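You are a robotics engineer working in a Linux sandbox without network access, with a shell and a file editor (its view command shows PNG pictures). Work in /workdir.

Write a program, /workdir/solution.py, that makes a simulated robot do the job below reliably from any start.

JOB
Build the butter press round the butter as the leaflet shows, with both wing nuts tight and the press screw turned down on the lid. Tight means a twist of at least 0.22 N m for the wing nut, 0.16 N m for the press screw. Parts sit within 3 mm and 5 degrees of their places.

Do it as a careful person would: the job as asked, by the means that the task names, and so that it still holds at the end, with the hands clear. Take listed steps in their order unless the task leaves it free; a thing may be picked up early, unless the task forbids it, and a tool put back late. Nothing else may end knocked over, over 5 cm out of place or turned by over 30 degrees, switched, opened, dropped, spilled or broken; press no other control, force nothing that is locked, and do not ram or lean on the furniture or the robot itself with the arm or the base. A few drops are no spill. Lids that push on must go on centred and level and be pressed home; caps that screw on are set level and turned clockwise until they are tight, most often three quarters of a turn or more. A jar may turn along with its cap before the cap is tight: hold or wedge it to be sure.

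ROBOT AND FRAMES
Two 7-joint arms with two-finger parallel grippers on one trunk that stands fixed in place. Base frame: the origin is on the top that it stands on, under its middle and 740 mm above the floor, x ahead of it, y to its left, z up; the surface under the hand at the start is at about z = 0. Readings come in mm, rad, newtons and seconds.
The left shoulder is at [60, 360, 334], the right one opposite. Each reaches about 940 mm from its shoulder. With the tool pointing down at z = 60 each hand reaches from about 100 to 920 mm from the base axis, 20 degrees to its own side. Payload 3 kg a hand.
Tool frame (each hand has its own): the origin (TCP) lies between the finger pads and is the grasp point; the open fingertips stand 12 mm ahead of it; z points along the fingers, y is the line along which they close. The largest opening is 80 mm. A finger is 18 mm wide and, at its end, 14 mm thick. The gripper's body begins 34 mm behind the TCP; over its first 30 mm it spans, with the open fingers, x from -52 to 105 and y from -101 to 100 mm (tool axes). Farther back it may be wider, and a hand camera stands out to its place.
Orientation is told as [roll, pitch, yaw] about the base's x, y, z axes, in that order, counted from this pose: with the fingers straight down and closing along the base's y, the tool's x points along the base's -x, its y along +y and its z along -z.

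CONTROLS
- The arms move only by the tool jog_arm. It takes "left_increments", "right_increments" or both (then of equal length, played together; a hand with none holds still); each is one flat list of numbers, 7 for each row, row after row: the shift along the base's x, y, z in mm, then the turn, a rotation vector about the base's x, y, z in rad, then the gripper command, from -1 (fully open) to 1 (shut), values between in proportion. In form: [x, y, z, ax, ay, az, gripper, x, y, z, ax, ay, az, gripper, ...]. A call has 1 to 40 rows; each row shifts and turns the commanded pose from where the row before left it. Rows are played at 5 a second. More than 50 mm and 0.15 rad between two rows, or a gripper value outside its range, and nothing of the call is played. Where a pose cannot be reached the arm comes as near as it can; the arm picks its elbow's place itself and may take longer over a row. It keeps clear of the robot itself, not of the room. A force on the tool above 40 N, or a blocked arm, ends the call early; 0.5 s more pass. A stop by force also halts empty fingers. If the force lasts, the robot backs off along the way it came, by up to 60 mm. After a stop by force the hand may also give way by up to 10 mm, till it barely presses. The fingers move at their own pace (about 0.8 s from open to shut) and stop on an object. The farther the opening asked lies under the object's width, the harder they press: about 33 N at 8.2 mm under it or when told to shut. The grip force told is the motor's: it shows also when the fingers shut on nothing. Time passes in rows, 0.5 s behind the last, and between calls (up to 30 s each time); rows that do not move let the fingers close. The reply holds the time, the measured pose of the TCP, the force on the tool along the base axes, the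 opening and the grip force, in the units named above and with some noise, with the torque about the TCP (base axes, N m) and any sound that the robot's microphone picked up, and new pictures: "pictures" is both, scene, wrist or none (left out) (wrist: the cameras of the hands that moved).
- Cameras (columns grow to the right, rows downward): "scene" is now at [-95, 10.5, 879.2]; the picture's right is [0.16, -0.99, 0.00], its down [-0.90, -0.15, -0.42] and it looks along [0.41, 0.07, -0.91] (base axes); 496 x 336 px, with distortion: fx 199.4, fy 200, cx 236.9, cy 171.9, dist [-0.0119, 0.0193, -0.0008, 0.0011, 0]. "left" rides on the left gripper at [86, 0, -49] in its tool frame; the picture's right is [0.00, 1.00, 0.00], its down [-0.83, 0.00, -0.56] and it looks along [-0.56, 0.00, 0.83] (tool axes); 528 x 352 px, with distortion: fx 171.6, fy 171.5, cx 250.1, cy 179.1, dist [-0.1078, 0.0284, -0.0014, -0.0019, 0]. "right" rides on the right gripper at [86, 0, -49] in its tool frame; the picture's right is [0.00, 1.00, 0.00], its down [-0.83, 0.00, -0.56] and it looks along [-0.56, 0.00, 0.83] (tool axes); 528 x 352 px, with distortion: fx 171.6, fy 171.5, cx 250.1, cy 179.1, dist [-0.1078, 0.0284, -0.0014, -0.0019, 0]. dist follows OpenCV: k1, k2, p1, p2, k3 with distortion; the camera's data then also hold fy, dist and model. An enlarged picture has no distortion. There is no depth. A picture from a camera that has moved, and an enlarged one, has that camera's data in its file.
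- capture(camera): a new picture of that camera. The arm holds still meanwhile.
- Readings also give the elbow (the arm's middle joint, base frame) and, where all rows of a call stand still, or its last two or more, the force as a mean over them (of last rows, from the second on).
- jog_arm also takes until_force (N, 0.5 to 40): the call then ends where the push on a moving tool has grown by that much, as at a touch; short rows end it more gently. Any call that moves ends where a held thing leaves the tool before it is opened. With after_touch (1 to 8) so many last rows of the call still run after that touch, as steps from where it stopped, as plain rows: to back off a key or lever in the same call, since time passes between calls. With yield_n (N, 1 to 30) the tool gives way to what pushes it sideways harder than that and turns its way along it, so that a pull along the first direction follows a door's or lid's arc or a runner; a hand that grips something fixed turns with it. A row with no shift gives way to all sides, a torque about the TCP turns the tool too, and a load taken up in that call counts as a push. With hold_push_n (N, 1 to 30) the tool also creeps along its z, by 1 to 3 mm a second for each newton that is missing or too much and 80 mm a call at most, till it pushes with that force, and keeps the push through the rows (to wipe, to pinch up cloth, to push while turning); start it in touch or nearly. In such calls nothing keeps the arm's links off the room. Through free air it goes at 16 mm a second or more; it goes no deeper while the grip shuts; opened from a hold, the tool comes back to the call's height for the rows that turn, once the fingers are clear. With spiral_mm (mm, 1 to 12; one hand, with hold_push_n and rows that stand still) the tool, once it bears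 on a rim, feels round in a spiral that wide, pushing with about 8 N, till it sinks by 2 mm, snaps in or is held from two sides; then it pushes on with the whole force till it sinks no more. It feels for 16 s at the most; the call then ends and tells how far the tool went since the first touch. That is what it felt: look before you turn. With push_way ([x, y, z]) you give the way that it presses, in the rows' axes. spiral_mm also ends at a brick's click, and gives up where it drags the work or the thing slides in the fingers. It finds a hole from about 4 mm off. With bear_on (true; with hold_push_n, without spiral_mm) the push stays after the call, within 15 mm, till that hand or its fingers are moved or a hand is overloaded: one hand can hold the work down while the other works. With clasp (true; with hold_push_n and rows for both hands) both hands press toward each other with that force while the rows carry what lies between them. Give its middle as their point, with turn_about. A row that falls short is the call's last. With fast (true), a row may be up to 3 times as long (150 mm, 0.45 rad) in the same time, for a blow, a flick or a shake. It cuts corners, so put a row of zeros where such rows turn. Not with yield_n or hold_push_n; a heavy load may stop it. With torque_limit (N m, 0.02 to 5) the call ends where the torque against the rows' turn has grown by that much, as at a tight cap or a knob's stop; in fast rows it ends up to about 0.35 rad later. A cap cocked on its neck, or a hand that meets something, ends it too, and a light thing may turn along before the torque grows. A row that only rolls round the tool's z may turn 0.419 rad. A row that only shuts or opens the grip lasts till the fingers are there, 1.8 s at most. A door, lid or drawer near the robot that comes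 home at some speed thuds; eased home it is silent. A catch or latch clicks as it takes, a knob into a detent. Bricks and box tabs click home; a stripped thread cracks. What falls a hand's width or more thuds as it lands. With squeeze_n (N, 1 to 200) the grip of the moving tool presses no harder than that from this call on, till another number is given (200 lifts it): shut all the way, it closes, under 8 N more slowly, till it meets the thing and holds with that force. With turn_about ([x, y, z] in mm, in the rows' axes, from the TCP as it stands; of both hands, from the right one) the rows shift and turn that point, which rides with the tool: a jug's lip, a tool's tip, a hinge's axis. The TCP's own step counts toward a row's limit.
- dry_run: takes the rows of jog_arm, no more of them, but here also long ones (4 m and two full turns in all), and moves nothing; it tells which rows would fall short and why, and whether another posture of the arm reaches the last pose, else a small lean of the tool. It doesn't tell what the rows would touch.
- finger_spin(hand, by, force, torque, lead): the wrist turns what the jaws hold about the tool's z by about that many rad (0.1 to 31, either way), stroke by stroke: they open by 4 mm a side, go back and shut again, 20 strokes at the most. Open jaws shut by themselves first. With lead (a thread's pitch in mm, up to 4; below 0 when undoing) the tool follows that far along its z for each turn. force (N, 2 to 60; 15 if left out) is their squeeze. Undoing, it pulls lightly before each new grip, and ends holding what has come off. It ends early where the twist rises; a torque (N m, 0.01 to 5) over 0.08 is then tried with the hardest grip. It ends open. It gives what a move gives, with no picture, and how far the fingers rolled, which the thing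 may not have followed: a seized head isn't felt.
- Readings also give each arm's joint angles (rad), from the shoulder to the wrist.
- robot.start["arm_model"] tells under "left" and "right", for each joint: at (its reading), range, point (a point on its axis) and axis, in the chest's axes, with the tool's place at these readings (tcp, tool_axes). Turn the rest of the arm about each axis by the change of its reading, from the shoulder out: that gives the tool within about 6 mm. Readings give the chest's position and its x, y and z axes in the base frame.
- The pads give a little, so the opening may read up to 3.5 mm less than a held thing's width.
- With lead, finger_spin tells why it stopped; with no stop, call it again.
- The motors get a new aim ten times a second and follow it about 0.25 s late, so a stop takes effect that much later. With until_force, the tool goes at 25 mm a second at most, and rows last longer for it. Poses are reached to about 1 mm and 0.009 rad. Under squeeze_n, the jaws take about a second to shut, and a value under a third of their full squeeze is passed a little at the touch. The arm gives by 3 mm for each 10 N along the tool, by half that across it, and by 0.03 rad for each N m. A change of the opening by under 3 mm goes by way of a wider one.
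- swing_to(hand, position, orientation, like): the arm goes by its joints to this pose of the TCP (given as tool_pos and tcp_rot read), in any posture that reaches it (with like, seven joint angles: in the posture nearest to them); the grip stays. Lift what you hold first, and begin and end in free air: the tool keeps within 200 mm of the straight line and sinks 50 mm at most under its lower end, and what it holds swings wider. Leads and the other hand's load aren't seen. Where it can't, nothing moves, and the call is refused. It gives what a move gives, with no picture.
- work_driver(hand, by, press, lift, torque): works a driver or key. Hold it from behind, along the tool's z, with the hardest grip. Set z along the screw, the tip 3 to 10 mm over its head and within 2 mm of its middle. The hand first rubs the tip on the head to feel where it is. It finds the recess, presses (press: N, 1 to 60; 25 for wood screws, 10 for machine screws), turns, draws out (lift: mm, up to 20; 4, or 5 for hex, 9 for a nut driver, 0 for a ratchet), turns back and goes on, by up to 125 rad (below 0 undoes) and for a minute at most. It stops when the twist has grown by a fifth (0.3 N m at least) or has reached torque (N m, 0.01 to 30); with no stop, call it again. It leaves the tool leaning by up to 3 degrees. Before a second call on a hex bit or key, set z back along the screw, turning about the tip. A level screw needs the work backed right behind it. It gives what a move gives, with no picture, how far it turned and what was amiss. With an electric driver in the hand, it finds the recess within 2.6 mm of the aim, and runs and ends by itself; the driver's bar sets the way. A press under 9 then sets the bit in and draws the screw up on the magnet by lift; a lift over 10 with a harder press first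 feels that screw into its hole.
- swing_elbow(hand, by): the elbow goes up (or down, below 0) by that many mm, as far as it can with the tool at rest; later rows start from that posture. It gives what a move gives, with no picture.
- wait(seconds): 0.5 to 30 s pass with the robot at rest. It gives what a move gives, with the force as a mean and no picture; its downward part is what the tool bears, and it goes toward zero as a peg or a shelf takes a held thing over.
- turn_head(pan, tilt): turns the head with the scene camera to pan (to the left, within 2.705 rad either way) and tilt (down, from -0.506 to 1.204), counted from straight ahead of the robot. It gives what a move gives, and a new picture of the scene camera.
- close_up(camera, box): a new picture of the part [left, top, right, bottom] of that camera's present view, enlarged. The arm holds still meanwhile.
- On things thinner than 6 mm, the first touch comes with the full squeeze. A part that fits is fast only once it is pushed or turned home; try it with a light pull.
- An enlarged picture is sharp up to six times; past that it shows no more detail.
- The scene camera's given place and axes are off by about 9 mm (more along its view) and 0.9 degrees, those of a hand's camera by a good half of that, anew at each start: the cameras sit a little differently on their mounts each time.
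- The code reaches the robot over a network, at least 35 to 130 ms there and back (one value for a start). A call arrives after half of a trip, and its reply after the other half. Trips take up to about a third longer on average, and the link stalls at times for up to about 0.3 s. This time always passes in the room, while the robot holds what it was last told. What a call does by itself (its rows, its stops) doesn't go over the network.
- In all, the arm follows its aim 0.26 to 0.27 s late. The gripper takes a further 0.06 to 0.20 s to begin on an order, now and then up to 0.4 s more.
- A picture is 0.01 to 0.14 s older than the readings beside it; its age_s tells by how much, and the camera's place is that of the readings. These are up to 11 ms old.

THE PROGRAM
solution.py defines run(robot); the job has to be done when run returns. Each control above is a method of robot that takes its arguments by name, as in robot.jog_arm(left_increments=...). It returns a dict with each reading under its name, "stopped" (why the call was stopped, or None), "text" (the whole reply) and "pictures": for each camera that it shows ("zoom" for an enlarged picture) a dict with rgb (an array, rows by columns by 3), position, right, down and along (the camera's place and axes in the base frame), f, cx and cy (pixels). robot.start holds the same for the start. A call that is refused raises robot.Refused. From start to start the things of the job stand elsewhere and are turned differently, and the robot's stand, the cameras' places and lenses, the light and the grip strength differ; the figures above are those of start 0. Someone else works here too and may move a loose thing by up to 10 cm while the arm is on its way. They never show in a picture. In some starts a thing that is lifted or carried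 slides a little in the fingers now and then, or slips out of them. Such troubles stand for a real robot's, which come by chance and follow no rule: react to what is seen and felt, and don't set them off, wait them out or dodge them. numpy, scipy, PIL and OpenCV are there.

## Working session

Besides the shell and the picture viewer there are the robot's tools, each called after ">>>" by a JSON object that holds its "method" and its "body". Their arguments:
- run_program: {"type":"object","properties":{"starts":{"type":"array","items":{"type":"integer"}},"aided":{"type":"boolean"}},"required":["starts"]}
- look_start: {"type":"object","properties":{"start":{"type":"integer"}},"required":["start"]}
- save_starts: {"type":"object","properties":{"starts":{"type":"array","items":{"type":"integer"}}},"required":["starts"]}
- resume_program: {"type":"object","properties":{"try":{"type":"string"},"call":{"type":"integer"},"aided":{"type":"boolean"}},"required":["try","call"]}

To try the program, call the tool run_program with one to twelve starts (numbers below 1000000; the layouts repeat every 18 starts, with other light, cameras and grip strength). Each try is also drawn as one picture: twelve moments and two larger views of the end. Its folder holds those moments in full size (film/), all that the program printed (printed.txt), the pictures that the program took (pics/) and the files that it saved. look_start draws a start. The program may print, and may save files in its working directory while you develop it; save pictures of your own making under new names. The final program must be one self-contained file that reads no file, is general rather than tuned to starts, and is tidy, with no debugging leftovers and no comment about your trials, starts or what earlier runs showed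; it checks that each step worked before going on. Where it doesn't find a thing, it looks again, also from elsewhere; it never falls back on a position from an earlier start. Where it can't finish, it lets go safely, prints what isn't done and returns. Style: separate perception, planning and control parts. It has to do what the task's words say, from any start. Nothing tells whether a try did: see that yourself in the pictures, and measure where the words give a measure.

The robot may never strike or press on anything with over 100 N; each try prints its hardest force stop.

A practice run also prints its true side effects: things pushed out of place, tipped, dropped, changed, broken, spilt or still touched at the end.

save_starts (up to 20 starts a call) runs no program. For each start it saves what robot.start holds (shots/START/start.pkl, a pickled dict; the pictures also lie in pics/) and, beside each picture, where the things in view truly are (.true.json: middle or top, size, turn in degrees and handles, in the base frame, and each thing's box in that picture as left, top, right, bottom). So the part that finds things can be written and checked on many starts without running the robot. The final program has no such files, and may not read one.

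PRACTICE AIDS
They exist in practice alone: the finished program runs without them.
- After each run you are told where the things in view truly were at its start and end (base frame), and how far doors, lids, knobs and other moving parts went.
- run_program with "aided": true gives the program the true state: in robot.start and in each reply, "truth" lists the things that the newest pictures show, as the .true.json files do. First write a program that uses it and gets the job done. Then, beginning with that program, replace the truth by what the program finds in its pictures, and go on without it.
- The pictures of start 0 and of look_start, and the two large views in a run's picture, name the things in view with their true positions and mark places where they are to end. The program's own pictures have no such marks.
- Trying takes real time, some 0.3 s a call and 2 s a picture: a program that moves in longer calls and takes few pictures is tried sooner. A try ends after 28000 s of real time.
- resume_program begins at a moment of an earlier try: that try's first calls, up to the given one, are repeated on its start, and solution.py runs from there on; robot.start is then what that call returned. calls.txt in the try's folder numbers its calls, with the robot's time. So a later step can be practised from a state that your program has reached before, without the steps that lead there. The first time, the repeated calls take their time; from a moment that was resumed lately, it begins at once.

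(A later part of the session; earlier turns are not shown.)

```bash
cd /workdir && ls && wc -l src/* && cat src/d_planning.py
```

```text
allplan
ba1.py
ba2.py
ba3.py
ba4.py
build.py
dev.py
dev_reach.py
drops.py
dv.py
e1.py
e2.py
e3.py
e4.py
ed.py
kin.py
lg
lib.py
mont.py
ov
pics
py
reg.py
runs
scenes.py
shots
solution.py
src
start0
t1.py
t10.py
t11.py
t12.py
t13.py
t14.py
t15.py
t16.py
t17.py
t18.py
t2.py
t3.py
t4.py
t5.py
t6.py
t7.py
t8.py
t9.py
tl.py
tl2
tl2.py
tl3.py
tmp
tp
tp.py
vis0.py
vv.py
x1.py
x10.py
x2.py
x3.py
x4.py
x5.py
x6.py
x7.py
x8.py
x9.py
xlib.py
   248 src/a_geometry.py
   191 src/b_kit.py
   461 src/c_perception.py
   638 src/d_planning.py
   201 src/e_control.py
   371 src/f_job.py
  2110 total


# ======================================================================================
# Planning
# ======================================================================================

READY_HEIGHT = 330.0    # an empty hand swings from place to place at this height
LOOK_HEIGHT = 70.0      # the hand looks at a part from this far above its grasp
HOVER_HEIGHT = 9.0      # and at the seat with the part this far above all that it could touch
RELEASE_GAP = 7.0       # how much wider than a part the fingers open to let it go
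TURNING_OPENING = 56.0  # they open this far to pass round a wing nut or the knob
EASY, FAIR, DESPERATE = 6, 12, 25       # costs of plans
ROW = 40.0, 0.13        # the longest shift and turn of one row
WORK_AREA = (100, 600), (-420, 540)     # where parts may be set down
MOULD = Shape().solid(span(80), span(50), (TOP, RIM + 20))
TRUNK = Thing("trunk", Shape().cylinder(0, 0, 40, (0, 900))
              .cylinder(60, 360, 52, (0, 420)).cylinder(60, -360, 52, (0, 420)))
WALL = Thing("wall", Shape().solid((700, 900), span(1500), (0, 900)))       # behind the leaflets
TABLE = Thing("table", Shape().solid(span(2000), span(2000), (-100, 0)))
ARM_FEET = Thing("feet", Shape().solid((-100, 140), (260, 460), (0, 60)).solid((-100, 140), (-460, -260), (0, 60)))


def raised(pose, height):
    return shift(z=height) @ pose


@dataclass(eq=False)
class Grip:
    """A way to hold a part, or to set the fingertips on top of it in order to drag it along."""
    width: float            # its thickness between the pads
    depth: float            # how far it must rise from where it stands, and the fingers over it
    grasps: list            # tool poses in its frame, each with a cost
    gap: float = 16         # how much wider than the part the fingers open to take it
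    drags: bool = False
    slants: bool = False    # whether the fingers come and go along their own length instead of plumb

    @property
    def opening(self):
        return min(self.width + self.gap, 80)

    def best_grasps(self):
        cheapest = min(cost for cost, _ in self.grasps)
        return [grasp for cost, grasp in self.grasps if cost < cheapest + 0.01][:4]

    def backed(self, pose):
        """Where the fingers are clear of a part that they take or leave in this pose."""
        return pose @ shift(z=-self.depth) if self.slants else raised(pose, self.depth)


def from_above(floor, headings, offsets=(0,), tilts=(0,)):
    """Grasps on an upright part, with the fingertips down to floor; upright and central ones cost least.

    At a heading of zero the fingers close along the part's y.
    """
    return [(abs(offset - 8 * tilt) / 12 + 3 * abs(tilt),
             turn(z=yaw) @ shift(offset, 0, floor + 12 * np.cos(tilt) + 9.5 * abs(np.sin(tilt))) @ turn(y=tilt) @ DOWN)
            for yaw, offset, tilt in itertools.product(headings, offsets, tilts)]


@dataclass(eq=False)
class Step:
    """One step of the leaflet: where its parts go on the board, and how they are handled."""
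    name: str
    seats: list
    entry: float            # how far over its seat the part comes clear
    grip: Grip
    aside: tuple = None     # the grips for moving it to a handier spot first
    rests: tuple = ()       # such spots on the press, each with a cost, if the table will not do
    squeeze: float = 200
    push: float = 12
    edge_on: bool = False   # whether the camera sees too little of the held part to measure a slide
    lead_in: float = None   # how far over its seat it meets what guides it, if that is less than entry
    thread: float = 0       # how far over its seat a threaded part comes to rest when it is set on
    pitch: float = 0
    torque: float = 0       # what it is tightened to

    def __post_init__(self):
        self.lead_in = self.lead_in or self.entry
        self.aside = (self.grip,) if self.aside is None else self.aside


ALONG, ACROSS, AROUND = (0, np.pi), span(np.pi / 2), tuple(np.arange(12) * np.pi / 6)
TILTS = 0, 0.15, 0.3, 0.45, 0.6, 0.75, 0.85
BAR_GRIP = Grip(34, 18, from_above(8.5, ALONG, range(-75, 76, 15), (0, 0.25, 0.5)), gap=9)
STEPS = {step.name: step for step in [
    Step("plate", [shift(z=TOP - 6)], 6, Grip(53, 15, from_above(8.5, ALONG, (-20, -10, 0, 10, 20), TILTS[:5])), push=8,
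         aside=(Grip(14, 10, from_above(18, AROUND, (0, -14), (0, -0.15, -0.3)), gap=0, drags=True),
                Grip(53, 18, from_above(4, ALONG, (-20, 0, 20), TILTS[:4])))),
    Step("butter", [shift(z=TOP + 12)], 2, Grip(48, 30, from_above(14, ALONG, (-20, -10, 0, 10), TILTS[:5])),
         aside=(Grip(48, 30, from_above(14, ALONG, (-10, 0, 10, 20, 30), TILTS)),), squeeze=14, push=3,
         rests=[(abs(wrap(2 * yaw)) / 2 + abs(x) / 25, shift(x, 0, TOP + 12) @ turn(z=yaw))
                for x in (-25, 0, 25) for yaw in np.add.outer(ALONG, (-0.8, -0.55, 0, 0.55, 0.8)).flat]),
    Step("side", [shift(0, -34.5, TOP - 10), shift(0, 34.5, TOP - 10) @ turn(z=np.pi)], 64,
         Grip(14, 18, from_above(64.5, ALONG, (0,), TILTS[:4])), lead_in=10),
    Step("end", [shift(x, 0, TOP) for x in span(56.5)], 64,
         Grip(13, 22, from_above(54.5, ACROSS, (0, 5, 10, 15, 20), TILTS[2:5])), edge_on=True),
    Step("clamp", [shift(x, 0, RIM - 29) for x in span(70.5)], 29,
         Grip(13, 12, from_above(29.8, ACROSS, (15, 20, 25, 30, 35), TILTS[:5])), edge_on=True,
         aside=(Grip(13, 14, from_above(28, ACROSS, (-20, 0, 20, 40), TILTS[:6])),)),
    Step("lid", [shift(z=RIM - 12)], 14, Grip(24, 22, from_above(16, AROUND, (0,), TILTS[:4])), push=6,
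         aside=(Grip(24, 22, from_above(16, AROUND, (0,), TILTS[:6])),)),
    Step("crossbar", [shift(z=SHOULDER)], 32, BAR_GRIP,
         aside=(Grip(24, 10, from_above(20, ACROSS, (0,), (0, -0.1)), gap=10, drags=True), BAR_GRIP)),
    Step("nut", [shift(x, 0, SHOULDER + 20) for x in span(POST)], 12, Grip(17, 25, from_above(1.5, ALONG)),
         aside=(Grip(17, 25, from_above(1.5, ALONG, (0,), TILTS)), Grip(41, 22, from_above(4, ACROSS, (0,), TILTS))),
         rests=[(0, shift(x, 0, SHOULDER + 20) @ turn(z=yaw)) for x in span(52) for yaw in AROUND],
         push=4, thread=7.5, pitch=1.25, torque=0.32),
    Step("screw", [shift(z=RIM + 22)], 36, Grip(40.5, 22, from_above(53, AROUND[::3])), aside=(),
         push=4, thread=17, pitch=4, torque=0.26),
]}

# Where a part that lies anyhow can be pinched: boxes in its frame, and the axes along which the fingers close on them.
HOLDS = {
    "plate": [(span(49), span(26.5), (6, 18), "yz"), (span(35), span(17), (0, 18), "z")],
    "butter": [(span(42), span(24), (4, 36), "y"), (span(42), span(20), (0, 40), "z")],
    "side": [(span(78), span(7), (0, 74), "yz")],
    "end": [(span(6.5), span(32), (0, 64), "xyz")],
    "clamp": [(span(6.5), span(49), (28.5, 36), "xz")],
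    "lid": [(span(49), span(26.5), (0, 14), "yz")],
    "crossbar": [(span(125), span(17), (0, 20), "yz")],
    "nut": [(span(20.5), span(2), (10, 20), "x"), (span(4), span(8.5), (0, 13), "y")],
    "screw": [(span(20.25), span(5), (54, 68), "x"), (span(5), span(20.25), (54, 68), "y")],
}


def camera_over(target, distance, yaw, pitch, camera):
    """The tool pose from which a hand's camera, whose pose in the tool is given, looks at a point."""
    pose = turn(z=yaw) @ turn(y=pitch) @ DOWN
    return shift(*(target - apply(pose @ camera, [0, 0, distance]))) @ pose


def hand_heading(tool):
    return float(np.arctan2(-tool[0, 1], tool[1, 1]))


def path(start, end, extra_turns=0, row=ROW, eased=True):
    """Row by row from one tool pose to another; the heading changes the short way, plus whole turns."""
    spin = wrap(hand_heading(end) - hand_heading(start)) + 2 * np.pi * extra_turns
    tip = rotation_vector(inverse(turn(z=spin) @ start) @ end)
    way = end[:3, 3] - start[:3, 3]
    length = max(norm(way) / row[0], (np.hypot(spin, norm(tip)) + abs(tip[2])) / row[1], 1e-3)
    shares = np.linspace(0, 1, int(np.ceil(length * (1.57 if eased else 1))) + 1)[1:]
    poses = []
    for share in (1 - np.cos(np.pi * shares)) / 2 if eased else shares:
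        poses.append(turn(z=share * spin) @ start @ turn(*share * tip))
        poses[-1][:3, 3] = start[:3, 3] + share * way
    return poses


def stroke(start, axis, angle, drop=0.0, row=0.13):
    """Row by row a turn about an upright axis through a point, sinking evenly by drop."""
    shares = np.linspace(0, 1, int(np.ceil(abs(angle) / row)) + 1)[1:]
    return [raised(turn_about(axis, share * angle) @ start, -share * drop) for share in shares]


class Obstacles:
    """Things as oriented boxes, to measure how far something keeps from them."""

    def __init__(self, things):
        self.kit = [thing for thing in things if thing is not TRUNK]
        boxes = [thing.shape.hull_boxes() for thing in things]
        self.centres = np.vstack([apply(thing.pose, box.mean(1)) for thing, box in zip(things, boxes)])
        self.halves = np.vstack([(box[:, 1] - box[:, 0]) / 2 for box in boxes])
        self.axes = np.vstack([[thing.pose[:3, :3].T] * len(box) for thing, box in zip(things, boxes)])
        self.extents = (self.halves[:, None] @ np.abs(self.axes))[:, 0]

    def clearance(self, shape, pose, enough=30.0):
        """A lower bound on the gap, by separating axes, up to what is enough; below zero they overlap."""
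        boxes, own = shape.hull_boxes(), pose[:3, :3].T
        middles, halves = apply(pose, boxes.sum(1) / 2), (boxes[:, 1] - boxes[:, 0]) / 2
        apart = np.abs(middles - self.centres[:, None]) - halves @ np.abs(own) - self.extents[:, None]
        near = (apart < enough).all(2).any(1)
        if not near.any():
            return enough
        axes = self.axes[near]
        crossed = cross(own[None, :, None], axes[:, None]).reshape(-1, 9, 3)
        ways = unit(np.concatenate([np.broadcast_to(own, axes.shape), axes, crossed], axis=1))
        apart = np.abs(ways @ middles.T - ways @ self.centres[near, :, None]) - np.abs(ways @ own.T) @ halves.T
        apart -= np.abs(ways @ axes.transpose(0, 2, 1)) @ self.halves[near, :, None]
        return min(float(np.where(np.abs(ways).sum(2, keepdims=True) > 0.5, apart, -np.inf).max(1).min()), enough)


def is_clear(poses, loads, obstacles, gap=14):
    """loads are the shapes that move with the tool, each with its pose in the tool's frame."""
    return all(obstacles.clearance(shape, pose @ place, gap + 1) > gap for pose in poses for shape, place in loads)


@dataclass
class Route:
    """Tool poses row by row, the joint angles at their end, and the least room that the joints had."""
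    poses: list
    joints: np.ndarray
    room: float = np.inf


class Arm:
    """The kinematics of one arm."""

    ROOM = 0.1          # how far, in rad, moves should keep from the joints' ends
    STRETCHED = 0.55    # joint 4 when the arm is as good as straight
    WRIST = 210, 88     # from the TCP back to the last link, and from there across to the wrist
    FOLDED = 240        # the wrist keeps this far from the shoulder where it has the choice

    def __init__(self, model, chest):
        self.zero, self.limits = np.array(model["at"]), np.array(model["range"], float)
        self.limits[3, 0] = self.STRETCHED
        self.points, self.axes = np.array(model["point"]) + chest, unit(np.array(model["axis"]))
        self.tool = shift(*np.add(model["tcp"], chest))
        self.tool[:3, :3] = Rotation.from_matrix(np.transpose(model["tool_axes"])).as_matrix()
        self.neighbour = self.points[0] * [1, -1, 1]        # the other shoulder
        self.descents = {}

    def chain(self, joints):
        """The tool's pose, and a point and the direction of each joint's axis."""
        links = np.tile(np.eye(4), (7, 1, 1))
        links[:, :3, :3] = Rotation.from_rotvec(self.axes * (joints - self.zero)[:, None]).as_matrix()
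        links[:, :3, 3] = self.points - np.einsum("kij,kj->ki", links[:, :3, :3], self.points)
        links = np.array(list(itertools.accumulate(links, np.matmul)))
        points = np.einsum("kij,kj->ki", links[:, :3, :3], self.points) + links[:, :3, 3]
        return links[-1] @ self.tool, points, np.einsum("kij,kj->ki", links[:, :3, :3], self.axes)

    def forward(self, joints):
        """The tool's pose, and its Jacobian."""
        pose, points, axes = self.chain(joints)
        return pose, np.hstack([cross(axes, pose[:3, 3] - points), axes]).T

    def forearm(self, joints):
        """The pose at the wrist whose y is the axis of joint 6 and whose z points along the forearm."""
        _, points, axes = self.chain(joints)
        pose, along = shift(*points[5]), axes[4] * np.sign(axes[4] @ (points[5] - points[3]))
        pose[:3, :3] = np.transpose([np.cross(axes[5], along), axes[5], along])
        return pose

    def follow(self, route, poses):
        """The route carried on through these poses with the least joint motion; joints rest at their ends."""
        joints, room, weights = route.joints, route.room, np.array([1, 1, 1, 300, 300, 300])
        for target in poses + poses[-1:]:
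            pose, jacobian = self.forward(joints)
            jacobian, error = jacobian * weights[:, None], difference(pose, target) * weights
            step, free = np.zeros(7), np.ones(7, bool)
            for _ in range(2):
                part = jacobian * free
                wish = joints + step + part.T @ np.linalg.solve(part @ part.T + 25 * np.eye(6), error - jacobian @ step)
                step, free = wish.clip(*self.limits.T) - joints, wish == wish.clip(*self.limits.T)
                if free.all():
                    break
            joints = joints + step
            room = min(room, (np.abs(self.limits.T - joints).min(0) * [1, 1, 1, 2, 1, 1, 0.6]).min())
            if norm(error - jacobian @ step) > 3 or np.abs(step).max() > 0.6:
                return Route(route.poses + poses, joints, -1)
        return Route(route.poses + poses, joints, room)

    def posture(self, pose):
        """A route that consists of this pose alone, reached with the elbow straight up."""
        way = pose[:3, 3] - self.points[0]
        joints = np.array([self.axes[0, 2] * np.arctan2(way[1], way[0]), 0, 0, 1.9, 0, 1.2, 0])
        spin = np.sign(self.axes[6, 2]) * (hand_heading(pose) - hand_heading(self.forward(joints)[0]))
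        joints[6] = self.limits[6].mean() + wrap(spin - self.limits[6].mean())
        route = self.follow(Route([], joints), path(self.forward(joints)[0], pose, row=(70, 0.3), eased=False))
< truncated lines 336-438 >
... on a level way from above one pose to above another; the hand may turn over the table's middle."""
        over = [self.over(start, level), self.over(end, level)]
        if by_middle:
            over[1:1] = [shift(400, 0, level) @ shift(*-pose[:3, 3]) @ pose for pose in over]
        return over[:1] + [pose for a, b in zip(over, over[1:]) for pose in path(a, b, row=row, eased=False)]


@dataclass(eq=False)
class Plan:
    """Which hand takes which part how, and to which pose."""
    cost: float
    hand: "Hand"
    part: Thing
    grip: Grip
    grasp: np.ndarray       # the tool in the part's frame
    goal: np.ndarray        # the part in the base frame
    step: Step = None       # None if the part only goes aside
    route: Route = None     # from the ready pose to the goal
    crossing: list = None   # the stretch of it from above the part to above the goal
    held: np.ndarray = None     # once it is taken: the part in the tool's frame
    origin: np.ndarray = None   # and where it stood

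    @property
    def hover(self):
        """How far over its goal the part is brought."""
        return HOVER_HEIGHT + (self.step.entry if self.step else 0)

    def posture(self):
        """What the plans have in common that take a part with the arm in much the same way."""
        return self.hand, *(self.part.pose[:2, 3] / 20).round(), *self.grasp[:3, :3].round(2).flat

    @property
    def loads(self):
        return [(hand_shape(self.grip.width), shift()), (self.part.shape, inverse(self.grasp))]

    def pull(self):
        """Row by row the fingers drag the part to its goal."""
        return path(self.part.pose @ self.grasp, self.goal @ self.grasp, row=(5, 0.04), eased=False)


def crowding(tool, opening, obstacles):
    """What it costs that the hand comes near other things in this pose."""
    body = obstacles.clearance(HAND_BODY, tool)
    fingers = obstacles.clearance(finger_shape(opening), tool) if body > 2.5 else 0
    return np.inf if fingers < 0.3 else (max(13 - body, 0) / 4) ** 2 + max(2.5 - fingers, 0) ** 2 / 2


def plan_route(plan, obstacles):
    """The whole way of a plan from the ready pose to the part's goal, or None."""
    arm, grip, pick, place = plan.hand.arm, plan.grip, plan.part.pose @ plan.grasp, plan.goal @ plan.grasp
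    route = arm.descent(pick, grip.backed(pick))
    if route.room < 0 or not is_clear(route.poses[::-2], [(hand_shape(grip.opening), shift())], obstacles, gap=-0.5):
        return None
    if grip.drags:
        gap = min(obstacles.clearance(plan.part.shape, plan.part.pose), 2) - 0.1
        whole = is_clear(plan.pull()[::-2], plan.loads, obstacles, gap) and arm.follow(route, plan.pull())
    else:
        arrival = arm.descent(place, raised(place, plan.hover))
        if arrival.room >= 0 and grip.slants:
            arrival = arm.through(arrival, [grip.backed(place)])
        elif arrival.room >= 0 and plan.step and plan.step.thread:
            arrival = arm.follow(arrival, stroke(place, plan.goal[:3, 3], -np.pi - 0.3, row=0.4))
        if arrival.room < 0 or not is_clear([grip.backed(place)], plan.loads[:1], obstacles, gap=2):
            return None
        lifted = arm.through(route, [raised(pick, grip.depth)])
        across = arm.transit(lifted, raised(place, plan.hover), plan.loads, obstacles)
        plan.crossing = across and across.poses[len(lifted.poses) - 1:]
        whole = across and arm.through(across, [place])
    if not whole or whole.room < 0:
        return None
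    forearms = [arm.forearm(route.joints), arm.forearm(whole.joints)]
    return whole if is_clear(forearms, [(FOREARM, shift())], Obstacles(obstacles.kit), gap=4) else None


def pinching_grips(part):
    """Grips on a part that lies anyhow, from above and aslant; those near its middle cost least."""
    itself = Obstacles([part])
    for *extent, axes in HOLDS[part.name]:
        for axis in map("xyz".index, axes):
            width, closing, grasps = np.ptp(extent[axis]), part.pose[:3, axis], []
            steps = [np.linspace(low + 6, high - 6, int((high - low) / 22) + 2) if k != axis and high - low > 20
                     else [(low + high) / 2] for k, (low, high) in enumerate(extent)]
            if abs(closing[2]) > 0.8:
                continue
            for y, spot in itertools.product((closing, -closing), apply(part.pose, list(itertools.product(*steps)))):
                plumb, z = shift(*spot), unit(y[2] * y - UP)
                plumb[:3, :3] = np.transpose([np.cross(y, z), y, z])
                for tilt, back in itertools.product((-0.8, -0.4, 0, 0.4, 0.8), (0, 5, 9)):
                    tool = shift(*-back * z) @ plumb @ turn(y=tilt)
                    if itself.clearance(hand_shape(width + 8), tool) > 3.5:
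                        cost = norm(spot - part.centre()) / 30 + back / 6 + abs(tilt)
                        grasps.append((cost, inverse(part.pose) @ tool))
            yield Grip(width, 35, grasps, gap=14, slants=True)


def turns_needed(name, up):
    """How often a part must be taken and turned, if this direction of it points up, before it stands."""
    across = any(abs(up["xy".index(axis)]) < 0.3 for *_, axes in HOLDS[name] for axis in axes if axis != "z")
    return 0 if up[2] > 0.99 else 1 if up[2] > -0.5 and across else 2


class Planner:
    """Finds ways to get on with one step of the leaflet; the best come first."""

    TESTS = 250     # a search gives up after so many routes that did not work

    def __init__(self, step, seats, hands, scene):
        self.step, self.hands, self.scene, press = step, hands, scene, scene[0]
        period = np.pi / 4 if step.thread else KINDS[step.name].period
        self.seats = [(0, press.pose @ seat @ turn(z=yaw)) for seat in seats for yaw in np.arange(0, 6.2, period)]
        self.rests = [(cost, press.pose @ rest) for cost, rest in step.rests]

    def within(self, scene):
        planner = copy.copy(self)
        planner.scene = scene
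        return planner

    def others(self, part):
        return [thing for thing in self.scene if thing is not part]

    def seat_of(self, part):
        """The seat that the part fills, or None. A threaded part need only be set on its thread."""
        for _, seat in self.seats:
            gaps = apply(part.pose, part.shape.corners()) - apply(seat, part.shape.corners())
            if self.step.thread and part.pose[2, 2] > 0.98 and norm((part.pose - seat)[:2, 3]) < 2.5:
                if (part.pose - seat)[2, 3] < self.step.thread + 3:
                    return shift(*seat[:3, 3]) @ turn(z=heading(part.pose))
            elif np.linalg.norm(gaps, axis=1).max() < 3:
                return seat
        return None

    def moves(self, grip, part, goals, dearest, step=None):
        """Ways to bring a part to one of the goals, which come with costs.

        The costly tests are put off till a plan is the cheapest one left.
        """
        def rate_goal(plan):
            return crowding(plan.goal @ plan.grasp, grip.width + RELEASE_GAP, obstacles)

        def rate_route(plan):
            plan.route = plan_route(plan, obstacles)
            failures.append(not plan.route)
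            if not plan.route:
                return np.inf
            return 4 * max(1 - plan.route.room / Arm.ROOM, 0) + max(len(plan.route.poses) - 70, 0) / 40

        queue, failures, obstacles = [], [], Obstacles(self.others(part) + [TABLE] * grip.slants)
        for hand, (cost, grasp) in itertools.product(self.hands, grip.grasps):
            pick = part.pose @ grasp
            if hand.arm.leeway(pick, grip.backed(pick)) > 0:
                cost += hand.arm.reluctance(pick) + crowding(pick, grip.opening, obstacles)
                for extra, goal in goals if cost < dearest else []:
                    total = cost + extra + abs(wrap(hand_heading(goal @ grasp) - hand_heading(pick))) / 6
                    plan = Plan(total, hand, part, grip, grasp, goal, step)
                    queue.append((total, len(queue), plan, [rate_route, rate_goal]))
        heapq.heapify(queue)
        while queue and queue[0][0] < dearest and sum(failures) < self.TESTS:
            _, number, plan, tests = heapq.heappop(queue)
            if tests:
                plan.cost += tests.pop()(plan)
                heapq.heappush(queue, (plan.cost, number, plan, tests))
            else:
                yield plan

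    def fittings(self, parts, dearest):
        """Ways to bring one of the standing parts to a seat."""
        seated = [(part, self.seat_of(part)) for part in parts if is_upright(part.pose)]
        return cheapest_first(self.moves(self.step.grip, part, self.seats if seat is None else [(0, seat)], dearest, self.step)
                              for part, seat in seated)

    def awkwardness(self, pose, obstacles):
        """A quick estimate of what it costs to take a part that stands in this pose with an upright hand."""
        grip, costs = self.step.grip, []
        for grasp in grip.best_grasps:
            tool = pose @ grasp
            cost = min(hand.arm.reluctance(tool) + (max(70 - hand.arm.leeway(tool, grip.backed(tool)), 0) / 20) ** 2
                       for hand in self.hands)
            costs.append(cost + crowding(tool, grip.opening + 2, obstacles) if cost < FAIR else np.inf)
        return min(costs)

    def handy_spots(self, part, dragged=False, dearest=FAIR):
        """Poses on the table, each with a cost, where a part stands free and is easy to take."""
        obstacles, spots = Obstacles(self.others(part)), []
        if dragged:
            grid = itertools.product(*(np.arange(-99, 100, 9) + at for at in part.pose[:2, 3]), (0, -0.15, 0.15, -0.4, 0.4))
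        else:
            grid = itertools.product(*(np.arange(*ends, 24) for ends in WORK_AREA), (0, -0.2, 0.2, -0.8, 0.8, -1.6, 1.6))
        for x, y, yaw in grid:
            pose = shift(x, y) @ turn(z=heading(part.pose) + yaw)
            distance = norm((pose - part.pose)[:2, 3])
            if distance < 420 and in_work_area(part.at(pose)):
                gap = obstacles.clearance(part.shape, pose)
                if gap > 3:
                    spots.append((self.awkwardness(pose, obstacles) + max(20 - gap, 0) / 8 + distance / 80, pose))
        return thinned([spot for spot in spots if spot[0] < dearest], 25, 60)

    def leading_on(self, plans, later=()):
        """Those of the plans after which the part can be taken on toward its seat, also with the later things about."""
        served = {}
        for plan in plans:
            if id(plan.goal) not in served:
                moved = plan.part.at(plan.goal)
                future = self.within(self.others(plan.part) + [moved, *later])
                onward = [future.turnings(moved, turns) for turns in range(turns_needed(moved.name, moved.pose[2, :3]))]
                served[id(plan.goal)] = next(itertools.chain(*onward or [future.fittings([moved], FAIR)]), None)
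            if served[id(plan.goal)]:
                yield plan
            elif plan.grip.slants and list(served.values()).count(None) > 12:
                return

    def detours(self, part, later=()):
        """Ways to move a standing part aside, to where it is easier to take."""
        future, plans = self.within(self.scene + list(later)), []
        dearest = min(self.awkwardness(part.pose, Obstacles(future.others(part))) + 2, FAIR)
        for dragged, grips in itertools.groupby(self.step.aside, key=lambda grip: grip.drags):
            if not dragged or part.pose[2, 3] < 1:
                spots = self.rests or future.handy_spots(part, dragged, dearest)
                plans += [self.moves(grip, part, spots, DESPERATE) for grip in grips]
        return self.leading_on(cheapest_first(plans), later)

    def open_spots(self, part):
        """Points of the table, each with a cost, that are easy to reach and have much room round them."""
        obstacles, pole, spots = Obstacles(self.others(part)), Shape().solid(span(1), span(1), (0, 100)), []
        for x, y in itertools.product(*(np.arange(*ends, 20) for ends in WORK_AREA)):
            room = obstacles.clearance(pole, shift(x, y), 90)
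            remoteness = norm(part.centre()[:2] - [x, y]) / 200 + (norm([x - 340, y / 3]) / 120) ** 2
            spots += [((90 - room) / 20 + remoteness, shift(x, y))] * (room > 20)
        return thinned(spots, 70, 8)

    def stances(self, part, turns):
        """The ways to rest a part so that it needs so many more turns: what of it points up, goals, and the step if any."""
        if turns == 0 and part.name == "screw":
            yield UP, self.seats, self.step
            return
        obstacles, spots, slope = Obstacles(self.others(part)), self.open_spots(part), 0.31 * (part.name == "screw")
        for up in [UP, -UP] + [unit(np.array([x, y, slope])) for x, y in ((1, 0), (-1, 0), (0, 1), (0, -1))]:
            if turns_needed(part.name, up) == turns:
                pose = righting(up) @ shift(*-part.shape.centre())
                pose = raised(pose, -part.at(pose).bottom())
                goals = [(cost, spot @ turn(z=yaw) @ pose) for cost, spot in spots for yaw in AROUND]
                yield up, [goal for goal in goals if obstacles.clearance(part.shape, goal[1]) > 8], None
        if turns == 0:
            yield UP, self.rests, None

    def turnings(self, part, turns):
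        """Ways to pinch a part however it lies, and to set it down so that it needs so many more turns."""
        plans, grips, table = [], list(pinching_grips(part)), Obstacles([TABLE])
        for (up, goals, step), grip in itertools.product(self.stances(part, turns), grips):
            grasps = [(cost, grasp) for cost, grasp in grip.grasps if goals and abs(up @ grasp[:3, 1]) < 0.1
                      and up @ grasp[:3, 2] < 0.3 and crowding(goals[0][1] @ grasp, grip.opening, table) < FAIR]
            plans.append(self.moves(replace(grip, grasps=grasps), part, goals, DESPERATE, step))
        yield from cheapest_first(plans)

    def rescues(self, part):
        """Ways to get on with a part that has fallen over, or that stands where its usual grips fail."""
        for turns in range(3):
            yield from self.leading_on(self.turnings(part, turns))


def cheapest_first(searches):
    return heapq.merge(*searches, key=lambda plan: plan.cost)


def in_work_area(thing):
    corners, (low, high) = apply(thing.pose, thing.shape.corners())[:, :2], np.array(WORK_AREA).T
    return (corners > low).all() and (corners < high).all()


def thinned(spots, apart, count):
    """The cheapest of some poses with costs, leaving out those that are much like a cheaper one."""
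    chosen = []
    for cost, pose in sorted(spots, key=lambda pair: pair[0]):
        if len(chosen) < count and all(norm((pose - other) @ [40, 0, 0, 1]) > apart for _, other in chosen):
            chosen.append((cost, pose))
    return chosen
```

```bash
cd /workdir && cat src/f_job.py
```

```text
# ======================================================================================
# The job
# ======================================================================================

ATTEMPTS = 5
MOUNT_PLAY = np.array([5, 5, 10, 0.012, 0.012, 0.012])      # how far a camera may sit from its stated pose
PRESS_PLAY = np.array([3, 3, 0.3, 0.002, 0.002, 0.03])
SEARCH = [(0, 0), (0, 0), (1.2, 0), (-1.2, 0), (0, 1.2), (0, -1.2), (1.3, 1.3), (-1.3, -1.3), (1.3, -1.3), (-1.3, 1.3),
          (2.4, 0), (-2.4, 0)]


class Job:
    """Keeps track of the things on the table and works through the leaflet."""

    def __init__(self, robot):
        self.hands = self.left, self.right = Hand(robot, "left"), Hand(robot, "right")
        self.press = None       # the board with all that is built on it
        self.things = []        # all else on the table
        self.plan = None        # the plan that is being carried out
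        self.blocked = set()    # the postures that the robot did not reach
        self.open_seats = {name: list(step.seats) for name, step in STEPS.items()}

    @property
    def scene(self):
        return [self.press, TRUNK, WALL] + self.things

    def others(self, part):
        return [thing for thing in self.scene if thing is not part]

    def parts(self, step):
        parts = [thing for thing in self.things if thing.name == step.name]
        if not parts:
            raise Trouble(f"the {step.name} was not found")
        return parts

    def goals(self, step):
        return step.goals(self.press, self.open_seats[step.name])

    def take_turn(self, hand):
        for other in self.hands:
            if other is not hand:
                other.retire()

    # ---- Looking over the table ----

    def overview(self, hand, x, y):
        """A view from high above a point of the table."""
        self.take_turn(hand)
        hand.swing(camera_over(np.array([x + 64, y, 0]), 440, 0, 0.596, hand.camera))
        hand.set_opening(80)
        return hand.look([(x + a, y + b, 0) for a in span(240) for b in span(340)])

    def calibrate(self):
        """Finds the board, and from views round it how the two cameras really sit."""
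        views = []
        for hand in self.hands:
            hand.go(hand.front)
        for hand in self.hands:
            views.append(self.overview(hand, 336, 60))
            self.press = self.press or detect([PlanView(views[-1])], "board", [], least=0.3)
            if not self.press:
                raise Trouble("the board was not found")
            middle = apply(self.press.pose, [0, 0, 40])
            for yaw, pitch in (-1.4, 0.45), (0.3, 0.05):
                hand.go(camera_over(middle, 300, hand.sign * yaw, pitch, hand.camera))
                views.append(hand.look(apply(self.press.pose, self.press.shape.corners())))
        loose = {self.press: ON_TABLE, self.left.mount: MOUNT_PLAY, self.right.mount: MOUNT_PLAY}
        fit(views, [self.press], loose, [self.press], 12)
        scores = [agreement([view], self.press, []) for view in views]
        note('calibrated', scores, [difference(shift(), hand.mount.pose) for hand in self.hands], self.press)  # DEBUG
        if min(scores) < 0.5:
            raise Trouble("the views of the board do not agree")

    def find_press(self, plan):
        if settle([plan.view], self.press, self.scene) < 0.5:
            board = detect([plan], "board", [], least=0.25)
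            if not board:
                raise Trouble("the press was not found")
            turns = round(wrap(heading(self.press.pose) - heading(board.pose)) / np.pi)
            self.press.pose = board.pose @ turn(z=turns * np.pi)
            note('press moved', settle([plan.view], self.press, []), self.press)  # DEBUG

    def survey(self):
        """Lists anew all that stands on the table."""
        plans = [PlanView(self.overview(*place)) for place in
                 ((self.right, 336, 60), (self.right, 336, -240), (self.left, 336, 360))]
        self.find_press(plans[0])
        found = [self.press] + [leaflet for plan in plans for leaflet in plan.leaflets()]
        found += [thing for thing in self.things if thing.kind and still_there(plans, thing, self.scene)]
        for name in list(KINDS)[1:]:
            for _ in range(len(self.open_seats.get(name, [name])) - sum(thing.name == name for thing in found)):
                thing = detect(plans, name, found)
                note('found' if not self.things else 'refound', name, thing)  # DEBUG
                found += [thing] if thing else []
        self.things = found[1:] + [box for plan in plans for box in plan.clutter(found + [ARM_FEET])]

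    # ---- Taking and carrying ----

    def get_ready(self, plans):
        """The first plan that the robot finds within its reach, with the hand swung to its beginning."""
        refused = set()
        for plan in plans:
            if plan.posture not in refused | self.blocked:
                self.take_turn(plan.hand)
                if plan.hand.swing(plan.route.poses[0]) and plan.hand.can_follow(plan.route):
                    note('plan', plan.part.name, plan.hand.side, 'fit' if plan.step else 'drag' if plan.grip.drags else 'carry', plan.cost, plan.grasp[:3, 3], lean(plan.grasp), plan.route.room, plan.goal[:2, 3])  # DEBUG
                    self.plan = plan
                    return plan
                refused.add(plan.posture)
                note('  no', plan.part.name, plan.hand.side, plan.cost, plan.grasp[:3, 3], lean(plan.grasp), plan.route.room)  # DEBUG
                if len(refused) > 5:
                    break
        return None

    def look_closely(self, hand, part, reach=5):
        view = hand.look(part.surroundings(15 + reach))
        before = part.pose
        score = settle([view], part, self.scene, reach)
        note('close look', score, difference(before, part.pose)[:2], part, view)  # DEBUG
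        if score < part.kind.faintest or abs(wrap(heading(part.pose) - heading(before))) > 0.5:
            part.pose = before
            raise Trouble(f"the {part.name} is not where it was")

    def approach(self, plan):
        """Brings the open fingers over the part, after a close look at it."""
        hand, part = plan.hand, plan.part
        hand.opening = plan.grip.opening
        hand.go_by(*hand.arm.way_down(part.pose @ plan.grasp, plan.grip.depth)[:2])
        self.look_closely(hand, part)
        hand.go_by(raised(part.pose @ plan.grasp, plan.grip.depth))

    def pick(self, plan):
        """Takes the part, and lifts it."""
        hand, part, grip = plan.hand, plan.part, plan.grip
        self.approach(plan)
        if hand.touch(part.pose @ plan.grasp, 5):
            note('met', difference(part.pose @ plan.grasp, hand.pose), hand.force)  # DEBUG
            raise Trouble(f"the fingers met something beside the {part.name}")
        hand.set_opening(0, squeeze_n=grip.squeeze)
        note('gripped', hand.width, difference(hand.pose, part.pose @ plan.grasp)[:3])  # DEBUG
        if not -4.5 < hand.width - grip.width < 2.5:
            raise Trouble(f"the fingers did not get the {part.name}")
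        plan.held, plan.origin = inverse(hand.pose) @ part.pose, part.pose
        plan.held[1, 3] = inverse(plan.grasp)[1, 3]
        hand.rise(grip.depth)

    def carry(self, plan, back=False):
        way = plan.crossing[::-1] if back else plan.crossing
        plan.hand.travel(path(plan.hand.aim, way[0]) + way[1:])
        if plan.hand.width < plan.grip.width - 5:
            raise Dropped("the part slipped out of the fingers")

    def release(self, plan, opening=0):
        hand = plan.hand
        plan.part.pose, plan.held = hand.pose @ plan.held, None
        hand.set_opening(max(opening, hand.width + RELEASE_GAP, plan.grip.width + RELEASE_GAP))
        hand.rise(plan.grip.depth)
        hand.go_by(hand.arm.outward(raised(hand.aim, 40)))

    def set_down(self, plan, goal, height):
        """Lowers the held part from so high above a goal till it stands, and lets it go."""
        plan.hand.go(raised(goal @ inverse(plan.held), height))
        plan.hand.touch(raised(goal @ inverse(plan.held), -8), 4, row=2.5)
        note('set down', difference(goal, plan.hand.pose @ plan.held))  # DEBUG
        self.release(plan)
        plan.part.pose = levelled(plan.part.pose, goal[2, 3])

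    def drag(self, plan):
        """Sets the fingertips on the part, and slides it over the mat."""
        hand, part = plan.hand, plan.part
        self.approach(plan)
        if not hand.touch(raised(part.pose @ plan.grasp, -4), 2, row=2):
            raise Trouble(f"the {part.name} is not where it was")
        held = inverse(hand.pose) @ part.pose
        hand.bear(path(hand.aim, plan.goal @ inverse(held), row=(5, 0.04), eased=False), 5)
        part.pose = levelled(hand.pose @ held, part.pose[2, 3])
        note('dragged', difference(plan.goal, part.pose), hand.force)  # DEBUG
        hand.rise(plan.grip.depth)
        hand.go_by(hand.arm.outward(raised(hand.aim, LOOK_HEIGHT - plan.grip.depth)))

    def move_aside(self, step, later=()):
        """Moves one of the step's parts to where it is easier to take; tells whether there was a way."""
        plans = (plan_detours(step, part, self.goals(step), self.hands, self.scene, later) for part in self.parts(step))
        plan = self.get_ready(itertools.chain.from_iterable(plans))
        if not plan:
            return False
        if plan.grip.drags:
            self.drag(plan)
        else:
            self.pick(plan)
            self.carry(plan)
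            self.set_down(plan, plan.goal, plan.hover)
        self.look_closely(plan.hand, plan.part, reach=10)
        return True

    def clear_crossbar(self):
        """Takes the crossbar from behind the board while it can be had, if the mould will be in the hand's way."""
        step, later = STEPS["crossbar"], [Thing("mould", MOULD, self.press.pose)]
        for _ in range(4):
            if next(plan_fittings(step, self.parts(step), self.goals(step), self.hands, self.scene + later, EASY), None):
                return
            if not (self.move_aside(step, later) or self.move_aside(step)):
                return

    # ---- Fitting ----

    def sight(self, plan, seat, gripped, evidence):
        """Measures the held part and the press in one picture."""
        hand, part = plan.hand, plan.part
        part.pose = hand.pose @ gripped
        view = hand.look(np.vstack([part.surroundings(8), part.at(self.press.pose @ seat).surroundings(8),
                                    apply(self.press.pose, [(x, y, TOP) for x in span(80) for y in span(45)])]))
        before = self.press.pose  # DEBUG
        self.check_press(view)
        score = fit_held(view, part, self.scene, hand.pose, evidence)
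        note('sight', score, difference(before, self.press.pose)[:2], difference(gripped, inverse(hand.pose) @ part.pose), view, part)  # DEBUG
        plan.held = inverse(hand.pose) @ part.pose
        if score < part.kind.faintest or abs(rotation_vector(plan.held @ inverse(gripped))[1]) > 0.15:
            raise Trouble(f"the {part.name} has shifted in the fingers")

    def check_press(self, view):
        before = self.press.pose
        fit([view], [self.press], {self.press: PRESS_PLAY}, self.scene)
        score = agreement([view], self.press, self.scene)
        if score < .6: note('  press', score, view, self.press)  # DEBUG
        self.press.pose = levelled(self.press.pose, 0) if score > 0.35 else before
        if score <= 0.35:
            raise Trouble("the press is not where it was")

    def push_home(self, step, hand, home):
        """Lowers the held part from above its seat; tells whether it got there."""
        hand.go(raised(home, step.entry + 5))
        if step.entry > step.lead_in and hand.touch(raised(home, step.lead_in + 3), 4):
            note('insert early', difference(home, hand.pose), hand.force)  # DEBUG
            return False
        if not hand.touch(raised(home, step.lead_in - 5), step.push, row=1.5):
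            hand.touch(raised(home, -6), step.push, row=3)
        if step.thread + 1.2 < (hand.pose - home)[2, 3] < step.lead_in - 1:
            hand.touch(raised(home, -6), 1.5 * step.push, row=1.5)
        note('insert', difference(home, hand.pose), hand.force, hand.torque)  # DEBUG
        return (hand.pose - home)[2, 3] < step.thread + 1.8

    def insert(self, plan, seat):
        """Tries the part on its seat, and if it catches, a little beside it."""
        hand, step, gripped = plan.hand, plan.step, plan.held
        for offset, evidence in zip(SEARCH, itertools.cycle([0.11, 0.04])):
            self.sight(plan, seat, gripped, evidence)
            home = self.press.pose @ shift(*offset) @ seat @ inverse(plan.held)
            if self.push_home(step, hand, home):
                return
            hand.travel(path(hand.aim, raised(home, plan.hover), row=(8, 0.1)))
        raise Trouble(f"the {step.name} does not go in")

    def tighten(self, plan, seat):
        """Turns a threaded part down, half a turn to each grip, till it holds its torque."""
        hand, step = plan.hand, plan.step
        axis, lowest = (self.press.pose @ seat)[:3, 3], self.press.pose @ seat @ plan.grasp
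        for _ in range(int(2 * (step.thread + 5) / step.pitch) + 4):
            gap = (hand.pose @ plan.held)[2, 3] - axis[2]
            upright = lean(hand.aim) < 0.02
            tight = hand.twist(axis, step.pitch / 2 + 0.4, step.torque, 0.3 if upright and gap > 1 + step.pitch else 0.1)
            gap = (hand.pose @ plan.held)[2, 3] - axis[2]
            note('turn', tight, (hand.pose @ plan.held)[:3, 3] - axis, hand.force, hand.torque[2], hand.width)  # DEBUG
            if tight:
                return
            hand.set_opening(TURNING_OPENING)
            end = turn_about(axis, -np.pi) @ raised(lowest, max(gap, 1))
            hand.travel(path(hand.aim, end) + stroke(end, axis, np.pi, row=0.4))
            hand.set_opening(0)
            plan.held = inverse(hand.pose) @ shift(z=gap) @ self.press.pose @ seat
            if hand.width < plan.grip.width - 5:
                raise Dropped(f"the {step.name} came off")
        raise Trouble(f"the {step.name} does not get tight")

    def verify(self, plan, seat):
        hand, part = plan.hand, plan.part
        view = hand.look(self.press.surroundings(0))
        self.check_press(view)
        part.pose = self.press.pose @ seat
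        fit([view], [part], {part: np.array([3, 3, 3, 0.05, 0.05, 0.05])}, self.scene)
        note('verify', agreement([view], part, self.scene), difference(seat, inverse(self.press.pose) @ part.pose), view, part, self.press)  # DEBUG

    def choose(self, step):
        """A plan for the next part of a step; where there is no fair one, the part is moved aside first."""
        def fitting(dearest):
            return self.get_ready(plan_fittings(step, self.parts(step), self.goals(step), self.hands, self.scene, dearest))

        plan = fitting(FAIR)
        for _ in range(3):
            if plan or not self.move_aside(step):
                break
            plan = fitting(FAIR)
        plan = plan or fitting(DESPERATE)
        if not plan:
            raise Trouble(f"no hand can bring the {step.name} to its place")
        return plan

    def fit_part(self, step):
        plan = self.choose(step)
        seat = inverse(self.press.pose) @ plan.goal
        self.pick(plan)
        self.carry(plan)
        self.insert(plan, seat)
        if step.thread:
            self.plan = None
            self.tighten(plan, seat)
        self.release(plan, TURNING_OPENING if step.thread else 0)
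        self.verify(plan, seat)
        self.things.remove(plan.part)
        self.press.shape = self.press.shape.joined(plan.part.shape, seat)
        seats = self.open_seats[step.name]
        del seats[int(np.argmin([norm((other - seat)[:3, 3]) for other in seats]))]

    # ---- Working through the leaflet ----

    def put_back(self, plan):
        """Takes a held part back along the way that it came."""
        hand, way = plan.hand, plan.crossing
        nearest = int(np.argmin([norm(difference(hand.aim, pose) * [1, 1, 0.3, 100, 100, 100]) for pose in way]))
        hand.rise(max((way[nearest] - hand.aim)[2, 3], 1))
        hand.travel(path(hand.aim, way[nearest]) + way[nearest::-1])
        self.set_down(plan, plan.origin, plan.grip.depth)

    def back_off(self):
        """After trouble: puts a held part back, and frees the fingers."""
        plan, self.plan = self.plan, None
        if plan and plan.held is not None and plan.hand.width > plan.grip.width - 5:
            try:
                return self.put_back(plan)
            except Trouble:
                if plan.held is not None:
                    plan.hand.touch(raised(plan.hand.aim, -(plan.hand.aim @ plan.held)[2, 3] - 5), 4)
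        for hand in self.hands:
            if hand.pose[2, 3] < READY_HEIGHT - 10:
                if hand.opening < hand.width + 2:
                    hand.set_opening(hand.width + RELEASE_GAP)
                hand.play(path(hand.aim, raised(hand.aim, 40), row=(8, 0.1)))

    def persist(self, action, *arguments):
        """Tries an action, and after trouble again with a fresh look over the table."""
        for attempt in range(ATTEMPTS):
            try:
                if attempt and self.press:
                    self.survey()
                return action(*arguments)
            except Trouble as trouble:
                print(f"Trouble: {trouble}.")
                note('TROUBLE', str(trouble), [h.pose[:3, 3] for h in self.hands])  # DEBUG
                if isinstance(trouble, Blocked) and self.plan:
                    self.blocked.add(self.plan.posture)
                self.back_off()
        raise Trouble("it was tried too often")

    def work(self):
        if not self.press:
            self.persist(self.calibrate)
            self.survey()
        for step in STEPS.values():
            if step.name == "butter" and self.open_seats["butter"]:
                self.persist(self.clear_crossbar)
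            while self.open_seats[step.name]:
                checkpoint(self)  # DEBUG
                self.persist(self.fit_part, step)
        for hand in self.hands:
            hand.retire()


def run(robot):
    Job(robot).work()
```

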